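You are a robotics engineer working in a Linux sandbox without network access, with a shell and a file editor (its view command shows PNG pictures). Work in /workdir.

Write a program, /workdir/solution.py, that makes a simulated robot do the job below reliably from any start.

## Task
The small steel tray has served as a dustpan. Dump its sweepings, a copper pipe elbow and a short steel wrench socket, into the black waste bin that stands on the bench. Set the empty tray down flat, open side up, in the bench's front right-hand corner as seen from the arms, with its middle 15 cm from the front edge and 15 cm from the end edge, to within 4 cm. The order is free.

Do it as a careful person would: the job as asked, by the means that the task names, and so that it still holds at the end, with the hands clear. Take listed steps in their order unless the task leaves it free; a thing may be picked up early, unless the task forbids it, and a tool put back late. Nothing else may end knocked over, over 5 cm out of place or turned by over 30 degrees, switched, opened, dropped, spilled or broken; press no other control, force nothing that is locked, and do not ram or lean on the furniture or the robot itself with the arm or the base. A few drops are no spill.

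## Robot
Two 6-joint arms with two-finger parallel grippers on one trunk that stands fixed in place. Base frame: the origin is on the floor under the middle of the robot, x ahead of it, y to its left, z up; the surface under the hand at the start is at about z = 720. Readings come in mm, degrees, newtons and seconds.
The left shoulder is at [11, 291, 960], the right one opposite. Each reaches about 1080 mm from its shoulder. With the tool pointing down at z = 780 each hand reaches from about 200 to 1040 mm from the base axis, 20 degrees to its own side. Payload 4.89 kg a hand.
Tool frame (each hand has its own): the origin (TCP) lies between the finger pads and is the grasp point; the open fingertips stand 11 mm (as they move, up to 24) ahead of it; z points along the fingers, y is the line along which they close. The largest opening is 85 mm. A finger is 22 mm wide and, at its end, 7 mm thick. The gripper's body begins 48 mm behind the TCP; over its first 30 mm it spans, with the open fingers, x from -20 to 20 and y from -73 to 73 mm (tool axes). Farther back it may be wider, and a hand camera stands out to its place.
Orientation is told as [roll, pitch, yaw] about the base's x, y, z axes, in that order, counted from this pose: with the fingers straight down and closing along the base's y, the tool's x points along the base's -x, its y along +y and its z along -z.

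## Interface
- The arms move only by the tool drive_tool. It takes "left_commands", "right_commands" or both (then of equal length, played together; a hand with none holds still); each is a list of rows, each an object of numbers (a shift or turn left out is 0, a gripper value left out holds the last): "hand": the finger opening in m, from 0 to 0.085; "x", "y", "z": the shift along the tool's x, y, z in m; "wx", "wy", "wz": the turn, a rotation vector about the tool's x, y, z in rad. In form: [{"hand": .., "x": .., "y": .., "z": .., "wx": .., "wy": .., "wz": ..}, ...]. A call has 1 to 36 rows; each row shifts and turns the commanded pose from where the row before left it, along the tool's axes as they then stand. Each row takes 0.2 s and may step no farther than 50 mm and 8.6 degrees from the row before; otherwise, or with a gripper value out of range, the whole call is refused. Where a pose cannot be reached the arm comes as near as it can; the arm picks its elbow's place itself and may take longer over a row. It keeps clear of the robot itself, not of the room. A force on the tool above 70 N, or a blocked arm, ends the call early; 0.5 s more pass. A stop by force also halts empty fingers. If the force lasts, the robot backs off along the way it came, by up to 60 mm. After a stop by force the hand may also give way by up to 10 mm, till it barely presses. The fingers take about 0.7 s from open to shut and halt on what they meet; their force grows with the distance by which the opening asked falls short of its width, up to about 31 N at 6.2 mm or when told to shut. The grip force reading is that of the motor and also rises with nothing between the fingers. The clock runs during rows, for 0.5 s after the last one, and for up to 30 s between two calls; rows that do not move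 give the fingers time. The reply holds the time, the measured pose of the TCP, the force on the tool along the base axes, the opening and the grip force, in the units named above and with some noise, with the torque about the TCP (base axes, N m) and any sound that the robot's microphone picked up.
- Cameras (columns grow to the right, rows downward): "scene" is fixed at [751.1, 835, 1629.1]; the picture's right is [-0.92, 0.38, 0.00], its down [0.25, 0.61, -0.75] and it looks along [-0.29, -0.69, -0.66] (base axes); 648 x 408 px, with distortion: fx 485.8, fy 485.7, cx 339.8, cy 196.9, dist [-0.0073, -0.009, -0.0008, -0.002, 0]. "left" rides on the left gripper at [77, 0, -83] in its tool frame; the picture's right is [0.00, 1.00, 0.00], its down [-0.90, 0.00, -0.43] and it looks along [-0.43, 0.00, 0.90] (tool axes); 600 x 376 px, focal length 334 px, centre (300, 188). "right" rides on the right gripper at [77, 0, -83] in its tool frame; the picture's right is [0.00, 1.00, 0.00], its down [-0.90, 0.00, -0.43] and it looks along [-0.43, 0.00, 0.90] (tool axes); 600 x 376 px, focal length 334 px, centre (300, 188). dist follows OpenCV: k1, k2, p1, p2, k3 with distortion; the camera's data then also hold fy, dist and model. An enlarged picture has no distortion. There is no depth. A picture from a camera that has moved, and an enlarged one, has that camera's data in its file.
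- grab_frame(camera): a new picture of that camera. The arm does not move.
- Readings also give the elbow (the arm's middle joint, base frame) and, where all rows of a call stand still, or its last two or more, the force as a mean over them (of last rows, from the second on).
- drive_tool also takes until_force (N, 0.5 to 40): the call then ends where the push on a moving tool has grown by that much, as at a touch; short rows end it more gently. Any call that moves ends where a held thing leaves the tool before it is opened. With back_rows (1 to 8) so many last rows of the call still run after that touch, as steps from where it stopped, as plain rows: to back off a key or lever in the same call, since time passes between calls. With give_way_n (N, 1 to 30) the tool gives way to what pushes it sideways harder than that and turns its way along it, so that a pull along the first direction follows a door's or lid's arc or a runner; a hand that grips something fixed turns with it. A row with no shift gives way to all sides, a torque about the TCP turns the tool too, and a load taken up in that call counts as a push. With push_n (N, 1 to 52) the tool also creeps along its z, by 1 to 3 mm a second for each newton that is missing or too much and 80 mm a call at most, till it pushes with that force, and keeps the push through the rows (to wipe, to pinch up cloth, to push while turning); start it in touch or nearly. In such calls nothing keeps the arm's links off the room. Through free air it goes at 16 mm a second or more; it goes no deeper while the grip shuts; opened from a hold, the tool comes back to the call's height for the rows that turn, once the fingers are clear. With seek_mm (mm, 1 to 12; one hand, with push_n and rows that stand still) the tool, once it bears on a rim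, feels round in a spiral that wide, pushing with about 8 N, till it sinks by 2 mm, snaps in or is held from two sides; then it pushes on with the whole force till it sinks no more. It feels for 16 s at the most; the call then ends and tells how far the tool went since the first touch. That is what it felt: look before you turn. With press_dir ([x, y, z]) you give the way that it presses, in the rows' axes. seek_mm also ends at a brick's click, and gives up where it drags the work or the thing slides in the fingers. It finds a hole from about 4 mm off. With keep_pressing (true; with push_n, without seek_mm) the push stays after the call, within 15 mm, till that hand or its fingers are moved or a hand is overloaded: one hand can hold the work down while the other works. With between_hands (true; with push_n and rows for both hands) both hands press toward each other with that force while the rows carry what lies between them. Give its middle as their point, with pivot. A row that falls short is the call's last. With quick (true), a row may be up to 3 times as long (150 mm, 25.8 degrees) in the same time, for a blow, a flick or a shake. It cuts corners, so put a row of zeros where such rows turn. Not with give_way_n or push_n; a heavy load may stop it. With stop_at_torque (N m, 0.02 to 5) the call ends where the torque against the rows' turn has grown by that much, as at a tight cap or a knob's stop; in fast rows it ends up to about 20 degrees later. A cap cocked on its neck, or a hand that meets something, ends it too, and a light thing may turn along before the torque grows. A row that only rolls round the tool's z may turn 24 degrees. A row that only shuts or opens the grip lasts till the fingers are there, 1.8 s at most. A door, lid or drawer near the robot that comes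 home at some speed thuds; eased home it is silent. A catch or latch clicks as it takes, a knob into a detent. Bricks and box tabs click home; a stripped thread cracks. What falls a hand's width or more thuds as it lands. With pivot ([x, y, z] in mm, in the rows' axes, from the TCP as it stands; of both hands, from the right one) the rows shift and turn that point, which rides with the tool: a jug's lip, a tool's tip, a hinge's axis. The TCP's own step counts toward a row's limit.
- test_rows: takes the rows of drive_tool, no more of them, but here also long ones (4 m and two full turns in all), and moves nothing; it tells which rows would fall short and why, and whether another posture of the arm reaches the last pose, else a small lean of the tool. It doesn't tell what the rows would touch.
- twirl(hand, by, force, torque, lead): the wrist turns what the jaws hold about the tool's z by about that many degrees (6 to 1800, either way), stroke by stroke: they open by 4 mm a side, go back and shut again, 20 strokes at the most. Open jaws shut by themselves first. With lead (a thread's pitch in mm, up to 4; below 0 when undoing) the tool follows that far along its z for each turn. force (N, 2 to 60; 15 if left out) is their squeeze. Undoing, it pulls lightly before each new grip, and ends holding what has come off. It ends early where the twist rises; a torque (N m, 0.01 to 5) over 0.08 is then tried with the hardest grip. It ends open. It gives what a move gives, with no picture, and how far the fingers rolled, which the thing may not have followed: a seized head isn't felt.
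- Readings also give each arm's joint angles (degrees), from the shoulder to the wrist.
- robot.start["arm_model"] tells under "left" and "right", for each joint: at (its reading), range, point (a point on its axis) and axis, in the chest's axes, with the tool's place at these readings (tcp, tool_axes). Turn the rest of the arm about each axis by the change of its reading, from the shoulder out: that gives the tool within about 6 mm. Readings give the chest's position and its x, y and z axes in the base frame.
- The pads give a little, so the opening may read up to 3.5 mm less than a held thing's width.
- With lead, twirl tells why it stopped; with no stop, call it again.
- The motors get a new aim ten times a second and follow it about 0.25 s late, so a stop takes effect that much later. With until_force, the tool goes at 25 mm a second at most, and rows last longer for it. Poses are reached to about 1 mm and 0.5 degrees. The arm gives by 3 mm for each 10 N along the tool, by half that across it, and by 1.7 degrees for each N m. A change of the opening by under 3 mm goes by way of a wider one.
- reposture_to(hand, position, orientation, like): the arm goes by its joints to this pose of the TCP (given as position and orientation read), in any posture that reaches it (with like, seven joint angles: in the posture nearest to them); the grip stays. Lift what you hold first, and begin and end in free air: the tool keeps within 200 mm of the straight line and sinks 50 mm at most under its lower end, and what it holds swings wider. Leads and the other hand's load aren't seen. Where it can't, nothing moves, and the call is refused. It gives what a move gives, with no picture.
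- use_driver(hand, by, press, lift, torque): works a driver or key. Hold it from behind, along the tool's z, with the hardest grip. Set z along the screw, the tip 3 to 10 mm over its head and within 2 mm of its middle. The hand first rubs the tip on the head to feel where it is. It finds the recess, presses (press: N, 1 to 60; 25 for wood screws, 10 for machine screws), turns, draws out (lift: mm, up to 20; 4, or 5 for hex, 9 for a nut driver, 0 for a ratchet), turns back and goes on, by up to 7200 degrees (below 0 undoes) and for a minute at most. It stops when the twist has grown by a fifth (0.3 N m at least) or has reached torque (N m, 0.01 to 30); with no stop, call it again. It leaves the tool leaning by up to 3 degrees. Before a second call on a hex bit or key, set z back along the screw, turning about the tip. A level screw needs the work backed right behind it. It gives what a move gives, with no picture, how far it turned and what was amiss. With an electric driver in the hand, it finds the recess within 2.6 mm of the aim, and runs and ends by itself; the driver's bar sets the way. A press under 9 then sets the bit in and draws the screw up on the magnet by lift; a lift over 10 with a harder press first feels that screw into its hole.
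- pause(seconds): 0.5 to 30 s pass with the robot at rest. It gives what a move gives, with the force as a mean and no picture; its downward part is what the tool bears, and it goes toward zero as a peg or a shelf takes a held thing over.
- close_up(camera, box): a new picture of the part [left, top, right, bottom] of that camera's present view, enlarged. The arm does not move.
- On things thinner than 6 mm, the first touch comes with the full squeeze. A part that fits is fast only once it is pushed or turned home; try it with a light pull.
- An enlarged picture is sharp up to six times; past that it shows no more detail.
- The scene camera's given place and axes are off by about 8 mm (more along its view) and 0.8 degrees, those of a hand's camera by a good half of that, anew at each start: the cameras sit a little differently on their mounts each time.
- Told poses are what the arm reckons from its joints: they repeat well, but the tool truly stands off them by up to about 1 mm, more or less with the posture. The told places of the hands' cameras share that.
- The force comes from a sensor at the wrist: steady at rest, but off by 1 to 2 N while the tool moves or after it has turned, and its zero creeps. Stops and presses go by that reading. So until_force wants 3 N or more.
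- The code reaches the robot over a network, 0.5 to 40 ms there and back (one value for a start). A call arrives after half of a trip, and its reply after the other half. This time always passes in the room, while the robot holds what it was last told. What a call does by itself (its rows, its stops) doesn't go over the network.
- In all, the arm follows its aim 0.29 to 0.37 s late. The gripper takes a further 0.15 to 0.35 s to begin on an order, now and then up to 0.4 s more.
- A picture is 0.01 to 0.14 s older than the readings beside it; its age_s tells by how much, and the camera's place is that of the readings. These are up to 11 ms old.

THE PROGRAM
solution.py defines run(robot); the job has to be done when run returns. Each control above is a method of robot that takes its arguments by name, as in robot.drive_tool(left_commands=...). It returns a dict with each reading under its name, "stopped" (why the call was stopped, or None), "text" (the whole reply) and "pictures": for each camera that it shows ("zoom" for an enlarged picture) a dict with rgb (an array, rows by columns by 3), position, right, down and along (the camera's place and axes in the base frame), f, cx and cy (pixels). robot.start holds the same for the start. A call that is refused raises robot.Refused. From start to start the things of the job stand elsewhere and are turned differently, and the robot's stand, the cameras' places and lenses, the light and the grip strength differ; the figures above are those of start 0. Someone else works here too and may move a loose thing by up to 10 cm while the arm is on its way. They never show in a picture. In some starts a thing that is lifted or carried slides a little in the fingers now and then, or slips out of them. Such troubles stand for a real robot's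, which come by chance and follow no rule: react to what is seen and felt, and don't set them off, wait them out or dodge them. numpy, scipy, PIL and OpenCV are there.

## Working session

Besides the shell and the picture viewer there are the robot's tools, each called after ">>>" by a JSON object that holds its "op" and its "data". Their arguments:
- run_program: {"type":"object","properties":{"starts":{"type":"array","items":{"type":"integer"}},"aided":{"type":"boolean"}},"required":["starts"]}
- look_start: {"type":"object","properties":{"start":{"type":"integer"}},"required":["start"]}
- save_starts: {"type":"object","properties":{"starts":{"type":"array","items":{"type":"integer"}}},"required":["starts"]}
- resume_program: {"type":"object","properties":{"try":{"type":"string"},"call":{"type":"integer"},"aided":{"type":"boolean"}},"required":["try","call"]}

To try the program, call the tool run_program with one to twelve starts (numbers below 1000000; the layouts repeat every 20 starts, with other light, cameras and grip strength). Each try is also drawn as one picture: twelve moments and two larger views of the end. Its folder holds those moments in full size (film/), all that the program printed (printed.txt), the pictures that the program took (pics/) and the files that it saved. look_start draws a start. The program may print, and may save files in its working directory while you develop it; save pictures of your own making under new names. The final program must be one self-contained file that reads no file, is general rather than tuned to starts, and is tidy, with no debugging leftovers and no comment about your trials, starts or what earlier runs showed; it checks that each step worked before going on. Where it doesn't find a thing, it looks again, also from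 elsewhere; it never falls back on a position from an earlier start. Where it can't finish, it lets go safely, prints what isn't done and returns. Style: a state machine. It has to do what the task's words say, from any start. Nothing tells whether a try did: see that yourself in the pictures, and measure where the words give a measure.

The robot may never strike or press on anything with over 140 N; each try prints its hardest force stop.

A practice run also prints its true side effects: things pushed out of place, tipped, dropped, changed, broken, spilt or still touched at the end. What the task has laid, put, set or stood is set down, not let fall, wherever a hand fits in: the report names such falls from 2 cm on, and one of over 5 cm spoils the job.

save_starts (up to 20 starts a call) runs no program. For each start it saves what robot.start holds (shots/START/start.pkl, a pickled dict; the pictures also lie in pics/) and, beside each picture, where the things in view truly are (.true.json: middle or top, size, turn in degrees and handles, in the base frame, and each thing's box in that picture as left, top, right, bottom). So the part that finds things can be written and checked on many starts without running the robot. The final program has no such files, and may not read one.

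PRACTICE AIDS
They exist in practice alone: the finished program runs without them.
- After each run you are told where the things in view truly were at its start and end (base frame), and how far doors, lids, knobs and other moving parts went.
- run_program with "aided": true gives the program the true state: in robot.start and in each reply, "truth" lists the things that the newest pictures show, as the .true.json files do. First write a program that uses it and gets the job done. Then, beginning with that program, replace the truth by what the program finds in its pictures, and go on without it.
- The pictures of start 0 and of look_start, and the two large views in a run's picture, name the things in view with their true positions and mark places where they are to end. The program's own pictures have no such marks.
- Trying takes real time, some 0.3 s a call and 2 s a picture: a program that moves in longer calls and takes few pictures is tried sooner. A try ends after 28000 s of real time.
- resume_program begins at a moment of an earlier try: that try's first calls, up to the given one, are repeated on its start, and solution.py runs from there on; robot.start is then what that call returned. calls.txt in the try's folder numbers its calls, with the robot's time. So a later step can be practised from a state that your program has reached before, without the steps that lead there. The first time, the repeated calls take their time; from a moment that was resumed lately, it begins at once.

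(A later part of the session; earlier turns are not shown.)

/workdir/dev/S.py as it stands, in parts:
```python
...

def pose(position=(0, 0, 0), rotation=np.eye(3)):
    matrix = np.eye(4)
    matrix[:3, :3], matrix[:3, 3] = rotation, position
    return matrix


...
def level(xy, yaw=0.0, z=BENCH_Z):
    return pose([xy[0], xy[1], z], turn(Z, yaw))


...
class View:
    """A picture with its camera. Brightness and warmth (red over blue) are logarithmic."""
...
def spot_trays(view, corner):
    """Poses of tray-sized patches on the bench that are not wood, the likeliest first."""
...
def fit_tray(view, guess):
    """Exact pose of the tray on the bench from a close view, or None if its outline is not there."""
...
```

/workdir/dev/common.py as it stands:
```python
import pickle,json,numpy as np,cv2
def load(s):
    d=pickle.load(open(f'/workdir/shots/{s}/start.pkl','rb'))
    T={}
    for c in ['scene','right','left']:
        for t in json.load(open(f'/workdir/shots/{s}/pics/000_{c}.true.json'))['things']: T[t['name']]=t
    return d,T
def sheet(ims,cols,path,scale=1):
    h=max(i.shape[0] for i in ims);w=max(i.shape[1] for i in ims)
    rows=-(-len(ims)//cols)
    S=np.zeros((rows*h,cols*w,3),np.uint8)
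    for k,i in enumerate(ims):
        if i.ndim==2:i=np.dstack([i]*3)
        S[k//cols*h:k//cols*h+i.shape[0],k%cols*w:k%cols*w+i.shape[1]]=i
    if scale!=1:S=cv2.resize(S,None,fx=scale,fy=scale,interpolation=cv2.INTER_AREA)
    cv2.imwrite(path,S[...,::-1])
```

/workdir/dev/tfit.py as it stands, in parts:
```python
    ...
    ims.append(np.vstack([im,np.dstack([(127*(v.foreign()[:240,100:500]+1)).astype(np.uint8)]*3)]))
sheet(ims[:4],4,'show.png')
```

View /workdir/runs/021_start8907/film.png

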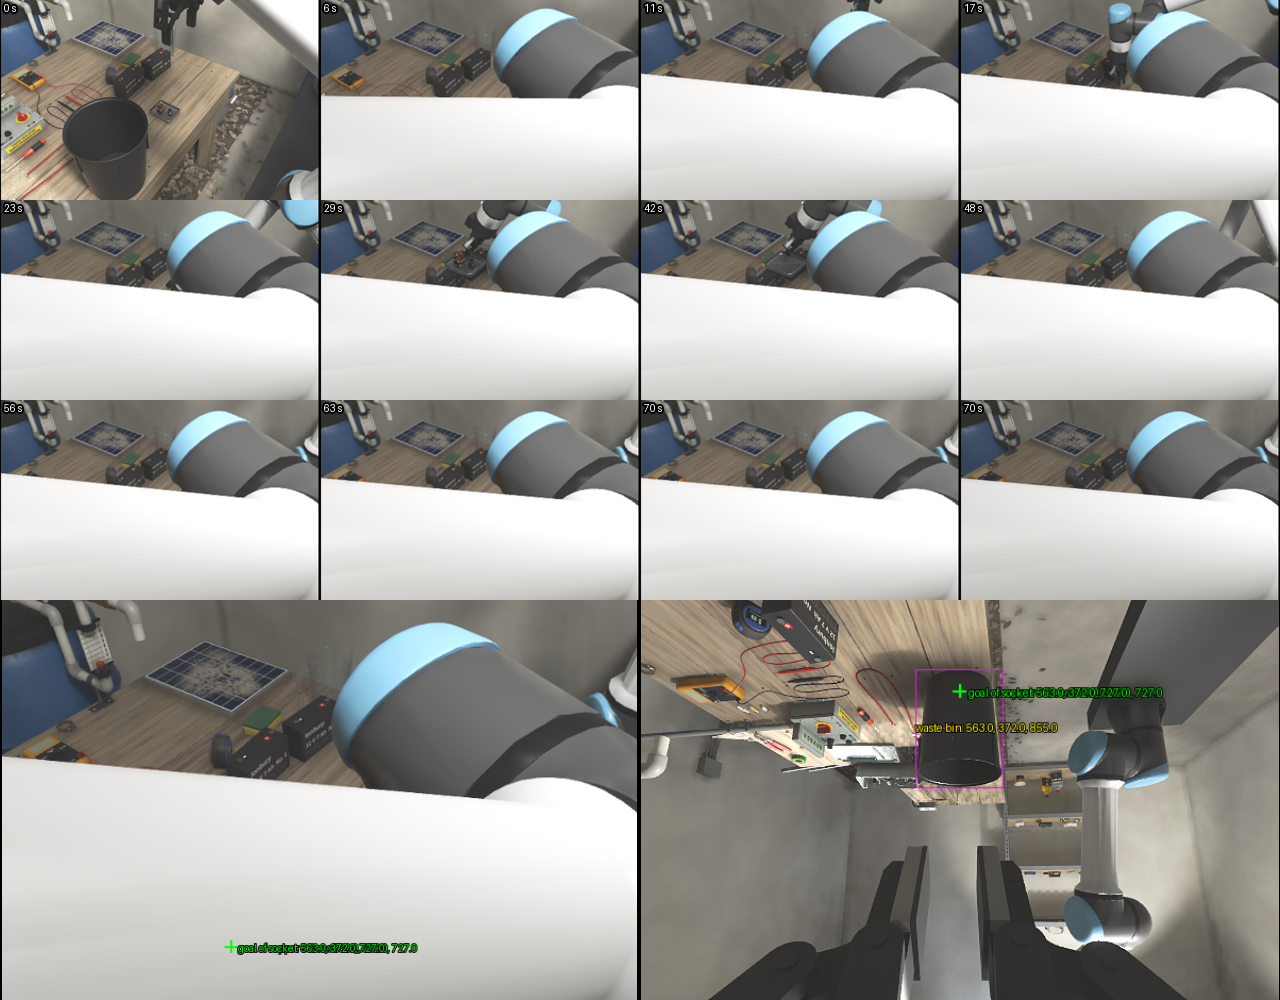

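>>> {"op": "run_program", "data": {"starts": [54412,65513,76614,87715,98816,209917,311018,422119,533202,644311,755407,866514]}}

```text
start 54412: the program ran to its end; ended at 69 s after 49 calls; force stops 0; side effects: none; picture: runs/022_start54412/film.png
truly, at the start (base frame, mm): copper elbow middle [734.0, 30.0, 736.0], turned -90.0 degrees; waste bin middle [656.0, 320.0, 855.0], turned -89.0 degrees; socket middle [682.0, 30.0, 738.0], turned -90.0 degrees; screw tray middle [710.0, 30.0, 728.0], turned -90.0 degrees; plank bench top top [1040.0, 190.0, 720.0], turned -90.0 degrees
truly, at the end (base frame, mm): copper elbow middle [683.0, 255.0, 737.0], turned 38.0 degrees; waste bin middle [655.0, 319.0, 855.0], turned -88.0 degrees; socket middle [596.0, 262.0, 732.0], turned 30.0 degrees; screw tray middle [719.0, -266.0, 728.0], turned -90.0 degrees; plank bench top top [1040.0, 190.0, 720.0], turned -90.0 degrees
Done: the elbow and the socket are in the bin, and the empty tray stands in the corner.

start 65513: the program ran to its end; ended at 68 s after 49 calls; force stops 0; side effects: none; picture: runs/022_start65513/film.png
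truly, at the start (base frame, mm): copper elbow middle [684.0, -20.0, 736.0], turned -90.0 degrees; waste bin middle [633.0, 400.0, 855.0], turned -7.0 degrees; socket middle [632.0, -20.0, 738.0], turned -90.0 degrees; screw tray middle [660.0, -20.0, 728.0], turned -90.0 degrees; plank bench top top [990.0, 140.0, 720.0], turned -90.0 degrees
truly, at the end (base frame, mm): copper elbow middle [696.0, 385.0, 737.0], turned 119.0 degrees; waste bin middle [632.0, 400.0, 855.0], turned -7.0 degrees; socket middle [670.0, 332.0, 732.0], turned -148.0 degrees; screw tray middle [661.0, -315.0, 728.0], turned -90.0 degrees; plank bench top top [990.0, 140.0, 720.0], turned -90.0 degrees
Done: the elbow and the socket are in the bin, and the empty tray stands in the corner.

start 76614: the program ran to its end; ended at 71 s after 49 calls; force stops 0; side effects: none; picture: runs/022_start76614/film.png
truly, at the start (base frame, mm): copper elbow middle [634.0, -20.0, 736.0], turned -90.0 degrees; waste bin middle [563.0, 507.0, 855.0], turned 77.0 degrees; socket middle [582.0, -20.0, 738.0], turned -90.0 degrees; screw tray middle [610.0, -20.0, 728.0], turned -90.0 degrees; plank bench top top [940.0, 140.0, 720.0], turned -90.0 degrees
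truly, at the end (base frame, mm): copper elbow middle [573.0, 527.0, 736.0], turned 133.0 degrees; waste bin middle [562.0, 506.0, 855.0], turned 78.0 degrees; socket middle [623.0, 471.0, 732.0], turned -165.0 degrees; screw tray middle [617.0, -317.0, 728.0], turned -90.0 degrees; plank bench top top [940.0, 140.0, 720.0], turned -90.0 degrees
Done: the elbow and the socket are in the bin, and the empty tray stands in the corner.

start 87715: the program ran to its end; ended at 90 s after 64 calls; force stops 0; side effects: none; picture: runs/022_start87715/film.png
truly, at the start (base frame, mm): copper elbow middle [684.0, 30.0, 736.0], turned -90.0 degrees; waste bin middle [623.0, 344.0, 855.0], turned 6.0 degrees; socket middle [632.0, 30.0, 738.0], turned -90.0 degrees; screw tray middle [660.0, 30.0, 728.0], turned -90.0 degrees; plank bench top top [990.0, 190.0, 720.0], turned -90.0 degrees
truly, at the end (base frame, mm): copper elbow middle [652.0, 387.0, 736.0], turned 60.0 degrees; waste bin middle [622.0, 344.0, 855.0], turned 6.0 degrees; socket middle [642.0, 283.0, 733.0], turned -117.0 degrees; screw tray middle [664.0, -267.0, 728.0], turned -90.0 degrees; plank bench top top [990.0, 190.0, 720.0], turned -90.0 degrees
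The tray slipped out of the fingers; looking for it.
Done: the elbow and the socket are in the bin, and the empty tray stands in the corner.

start 98816: the program ran to its end; ended at 196 s after 161 calls; force stops 0; side effects: none; picture: runs/022_start98816/film.png
truly, at the start (base frame, mm): copper elbow middle [634.0, -20.0, 736.0], turned -90.0 degrees; waste bin middle [582.0, 229.0, 855.0], turned -84.0 degrees; socket middle [582.0, -20.0, 738.0], turned -90.0 degrees; screw tray middle [610.0, -20.0, 728.0], turned -90.0 degrees; plank bench top top [940.0, 140.0, 720.0], turned -90.0 degrees
truly, at the end (base frame, mm): copper elbow middle [511.0, 202.0, 736.0], turned 65.0 degrees; waste bin middle [582.0, 229.0, 855.0], turned -84.0 degrees; socket middle [627.0, 300.0, 733.0], turned -121.0 degrees; screw tray middle [615.0, -319.0, 728.0], turned -90.0 degrees; plank bench top top [940.0, 140.0, 720.0], turned -90.0 degrees
The tray slipped out of the fingers; looking for it.
The tray slipped out of the fingers; looking for it.
The tray slipped out of the fingers; looking for it.
The tray slipped out of the fingers; looking for it.
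The tray slipped out of the fingers; looking for it.
Done: the elbow and the socket are in the bin, and the empty tray stands in the corner.

start 209917: the program ran to its end; ended at 130 s after 101 calls; force stops 0; side effects: none; picture: runs/022_start209917/film.png
truly, at the start (base frame, mm): copper elbow middle [634.0, 30.0, 736.0], turned -90.0 degrees; waste bin middle [607.0, 227.0, 855.0], turned 1.0 degrees; socket middle [582.0, 30.0, 738.0], turned -90.0 degrees; screw tray middle [610.0, 30.0, 728.0], turned -90.0 degrees; plank bench top top [940.0, 190.0, 720.0], turned -90.0 degrees
truly, at the end (base frame, mm): copper elbow middle [607.0, 246.0, 737.0], turned -51.0 degrees; waste bin middle [607.0, 226.0, 855.0], turned 1.0 degrees; socket middle [614.0, 149.0, 732.0], turned 60.0 degrees; screw tray middle [611.0, -271.0, 728.0], turned -90.0 degrees; plank bench top top [940.0, 190.0, 720.0], turned -90.0 degrees
The tray slipped out of the fingers; looking for it.
The tray slipped out of the fingers; looking for it.
Done: the elbow and the socket are in the bin, and the empty tray stands in the corner.

start 311018: the program ran to its end; ended at 70 s after 49 calls; force stops 0; side effects: none; picture: runs/022_start311018/film.png
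truly, at the start (base frame, mm): copper elbow middle [734.0, -70.0, 736.0], turned -90.0 degrees; waste bin middle [655.0, 320.0, 855.0], turned -97.0 degrees; socket middle [682.0, -70.0, 738.0], turned -90.0 degrees; screw tray middle [710.0, -70.0, 728.0], turned -90.0 degrees; plank bench top top [1040.0, 90.0, 720.0], turned -90.0 degrees
truly, at the end (base frame, mm): copper elbow middle [711.0, 311.0, 737.0], turned 46.0 degrees; waste bin middle [654.0, 320.0, 855.0], turned -97.0 degrees; socket middle [644.0, 268.0, 732.0], turned -43.0 degrees; screw tray middle [719.0, -365.0, 728.0], turned -90.0 degrees; plank bench top top [1040.0, 90.0, 720.0], turned -90.0 degrees
Done: the elbow and the socket are in the bin, and the empty tray stands in the corner.

start 422119: the program ran to its end; ended at 87 s after 63 calls; force stops 0; side effects: none; picture: runs/022_start422119/film.png
truly, at the start (base frame, mm): copper elbow middle [684.0, -70.0, 736.0], turned -90.0 degrees; waste bin middle [651.0, 180.0, 855.0], turned -4.0 degrees; socket middle [632.0, -70.0, 738.0], turned -90.0 degrees; screw tray middle [660.0, -70.0, 728.0], turned -90.0 degrees; plank bench top top [990.0, 90.0, 720.0], turned -90.0 degrees
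truly, at the end (base frame, mm): copper elbow middle [680.0, 229.0, 736.0], turned -28.0 degrees; waste bin middle [650.0, 180.0, 855.0], turned -4.0 degrees; socket middle [645.0, 96.0, 738.0], turned 104.0 degrees; screw tray middle [661.0, -371.0, 728.0], turned -90.0 degrees; plank bench top top [990.0, 90.0, 720.0], turned -90.0 degrees
The tray slipped out of the fingers; looking for it.
Done: the elbow and the socket are in the bin, and the empty tray stands in the corner.

start 533202: the program ran to its end; ended at 109 s after 77 calls; force stops 0; side effects: none; picture: runs/022_start533202/film.png
truly, at the start (base frame, mm): copper elbow middle [734.0, -20.0, 736.0], turned -90.0 degrees; waste bin middle [700.0, 435.0, 855.0], turned -95.0 degrees; socket middle [682.0, -20.0, 738.0], turned -90.0 degrees; screw tray middle [710.0, -20.0, 728.0], turned -90.0 degrees; plank bench top top [1040.0, 140.0, 720.0], turned -90.0 degrees
truly, at the end (base frame, mm): copper elbow middle [705.0, 428.0, 736.0], turned 83.0 degrees; waste bin middle [700.0, 435.0, 855.0], turned -94.0 degrees; socket middle [710.0, 354.0, 738.0], turned -27.0 degrees; screw tray middle [711.0, -323.0, 728.0], turned -90.0 degrees; plank bench top top [1040.0, 140.0, 720.0], turned -90.0 degrees
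Done: the elbow and the socket are in the bin, and the empty tray stands in the corner.

start 644311: the program ran to its end; ended at 88 s after 65 calls; force stops 0; side effects: none; picture: runs/022_start644311/film.png
truly, at the start (base frame, mm): copper elbow middle [684.0, 30.0, 736.0], turned -90.0 degrees; waste bin middle [620.0, 527.0, 855.0], turned 92.0 degrees; socket middle [632.0, 30.0, 738.0], turned -90.0 degrees; screw tray middle [660.0, 30.0, 728.0], turned -90.0 degrees; plank bench top top [990.0, 190.0, 720.0], turned -90.0 degrees
truly, at the end (base frame, mm): copper elbow middle [654.0, 484.0, 737.0], turned -167.0 degrees; waste bin middle [619.0, 526.0, 855.0], turned 92.0 degrees; socket middle [555.0, 545.0, 732.0], turned -162.0 degrees; screw tray middle [650.0, -274.0, 728.0], turned -91.0 degrees
Done: the elbow and the socket are in the bin, and the empty tray stands in the corner.

start 755407: the program ran to its end; ended at 66 s after 49 calls; force stops 0; side effects: none; picture: runs/022_start755407/film.png
truly, at the start (base frame, mm): copper elbow middle [634.0, 30.0, 736.0], turned -90.0 degrees; waste bin middle [565.0, 373.0, 855.0], turned 179.0 degrees; socket middle [582.0, 30.0, 738.0], turned -90.0 degrees; screw tray middle [610.0, 30.0, 728.0], turned -90.0 degrees; plank bench top top [940.0, 190.0, 720.0], turned -90.0 degrees
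truly, at the end (base frame, mm): copper elbow middle [605.0, 418.0, 737.0], turned -153.0 degrees; waste bin middle [564.0, 373.0, 855.0], turned 179.0 degrees; socket middle [607.0, 313.0, 732.0], turned 112.0 degrees; screw tray middle [617.0, -272.0, 728.0], turned -91.0 degrees; plank bench top top [940.0, 190.0, 720.0], turned -90.0 degrees
Done: the elbow and the socket are in the bin, and the empty tray stands in the corner.

start 866514: the program ran to its end; ended at 70 s after 49 calls; force stops 0; side effects: none; picture: runs/022_start866514/film.png
truly, at the start (base frame, mm): copper elbow middle [634.0, -20.0, 736.0], turned -90.0 degrees; waste bin middle [563.0, 507.0, 855.0], turned 77.0 degrees; socket middle [582.0, -20.0, 738.0], turned -90.0 degrees; screw tray middle [610.0, -20.0, 728.0], turned -90.0 degrees; plank bench top top [940.0, 140.0, 720.0], turned -90.0 degrees
truly, at the end (base frame, mm): copper elbow middle [566.0, 461.0, 745.0], turned 46.0 degrees; waste bin middle [562.0, 505.0, 855.0], turned 77.0 degrees; socket middle [570.0, 442.0, 732.0], turned -46.0 degrees; screw tray middle [611.0, -316.0, 728.0], turned -91.0 degrees; plank bench top top [940.0, 140.0, 720.0], turned -90.0 degrees
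Done: the elbow and the socket are in the bin, and the empty tray stands in the corner.
```

```bash
cd /workdir/dev; python - <<'E'
import glob,json
from common import *; import S
from S import *
ims=[]
for run,corner in (('021_start8907',(465,-415)),('022_start98816',(465,-465))):
    got=[]
    for f in sorted(glob.glob(f'/workdir/runs/{run}/pics/*_right.json')):
        j=json.load(open(f))
        if not 960<j['position'][2]<1030: continue
        j['rgb']=cv2.imread(f[:-5]+'.png')[...,::-1].copy(); v=View(j)
        t=[fit_tray(v,g) for g in spot_trays(v,level(corner))][:1]
        if t and t[0] is not None:
            im=j['rgb'][:260].copy(); cv2.putText(im,f"{run[9:]} {f.split('/')[-1][:3]} {t[0][:2,3].round()}",(2,16),0,0.6,(255,255,0),2); got.append(im)
    ims+=got[-1:] if '8907' in run else got[1:]
sheet(ims[:12],4,'show.png',0.65)
E
grep -i "left the tool\|thud" ../runs/022_start98816/calls.txt | cut -c1-200 | head; head -3 ../runs/022_start98816/calls.txt | cut -c1-200; grep -c slipped ../runs/02[12]*/printed.txt | grep -v ':0' | sed 's/.*start//;s/\/printed.txt//' | tr '\n' ' '; cmp ../solution.py ../runs/022_start98816/solution.py && echo same
```

```text
1 1.8 s drive_tool
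2 3.5 s drive_tool
3 6.7 s drive_tool
10008:1 1200:1 2301:1 209917:2 422119:1 87715:1 98816:5 same
```

View /workdir/dev/show.png

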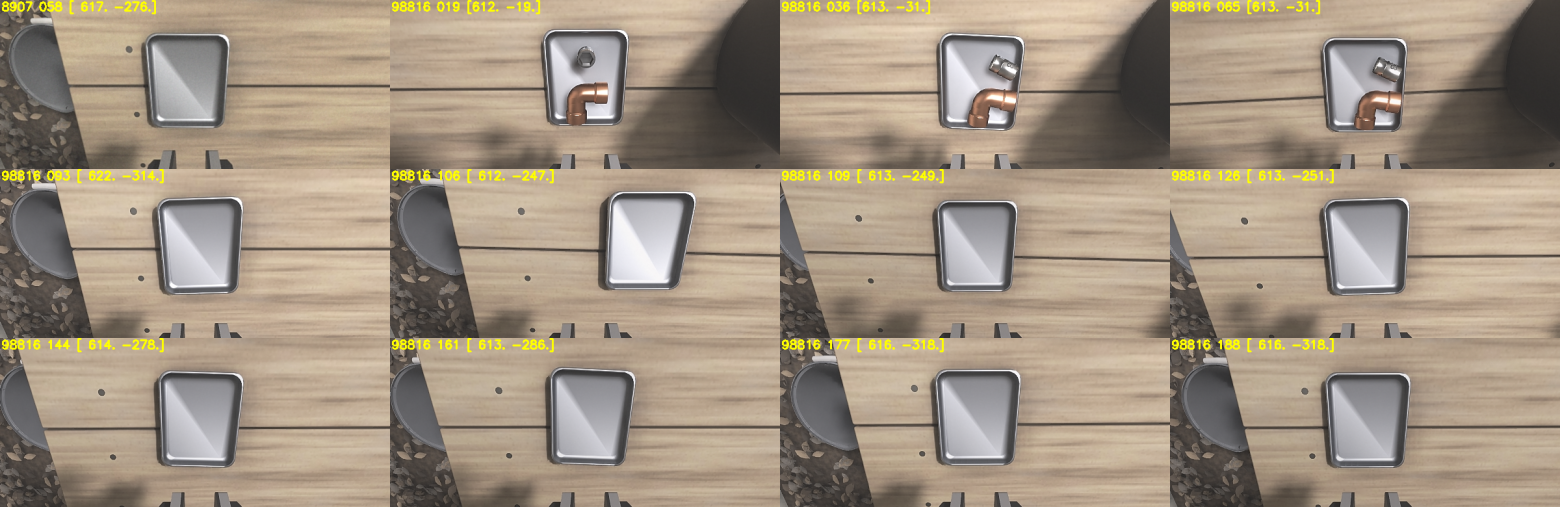

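```bash
cd /workdir/runs/022_start98816; ls pics | grep png | awk -F_ '$1>=88 && $1<=110' | tr '\n' ' '; echo; sed -n 76,94p calls.txt | tr '\n' ';'; cd /workdir/dev; python - <<'E'
import glob,json
from common import *
ims=[]
for f in sorted(glob.glob('/workdir/runs/022_start98816/pics/*.png')):
    n=int(f.split('/')[-1][:3])
    if 93<=n<=106:
        im=cv2.imread(f)[...,::-1].copy(); cv2.putText(im,f.split('/')[-1],(2,20),0,0.7,(255,255,0),2); ims.append(im)
sheet(ims[:6],3,'show.png',0.8)
E
```

```text
089_right.png 090_left.png 093_right.png 094_left.png 100_right.png 103_left.png 106_right.png 107_left.png 109_right.png 110_left.png 
76 96.7 s drive_tool;77 96.7 s grab_frame;78 96.9 s grab_frame;79 98.7 s drive_tool;80 102.4 s drive_tool;81 103.2 s drive_tool;82 104.5 s drive_tool;83 104.5 s grab_frame;84 106.0 s drive_tool;85 107.0 s drive_tool;86 107.0 s grab_frame;87 108.6 s drive_tool;88 108.6 s grab_frame;89 108.8 s grab_frame;90 110.8 s drive_tool;91 110.8 s grab_frame;92 111.0 s grab_frame;93 112.7 s drive_tool;94 116.3 s drive_tool;
```

View /workdir/dev/show.png

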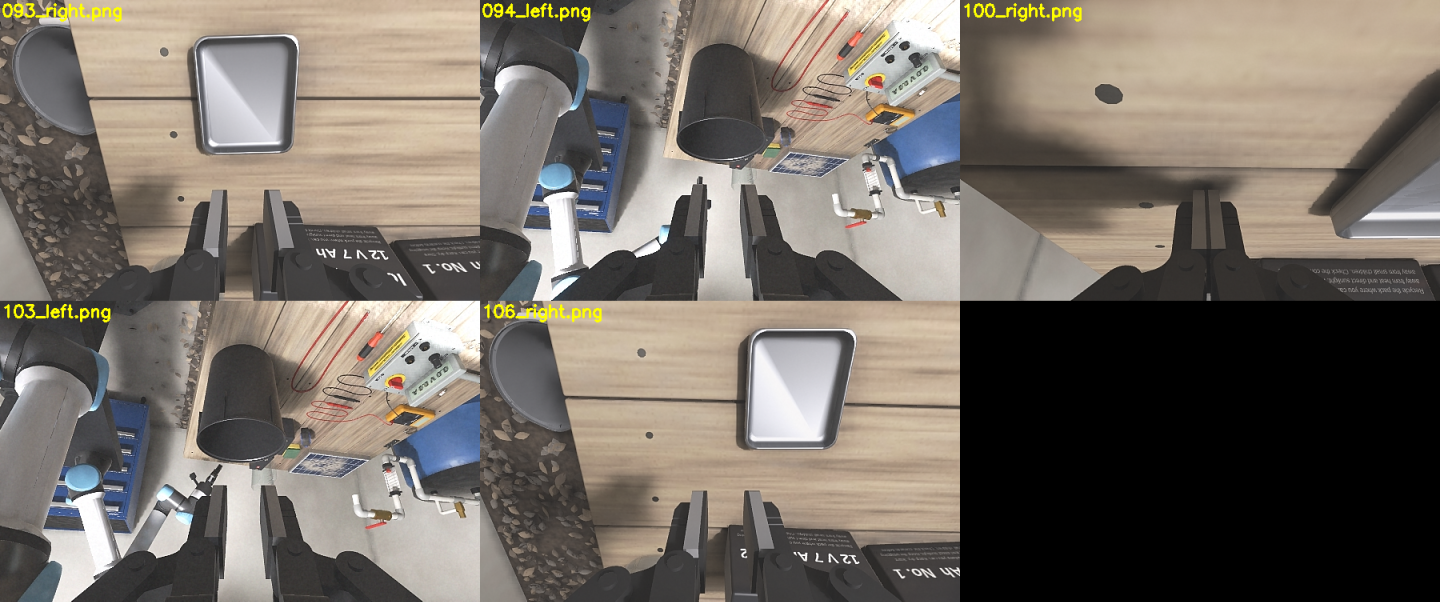

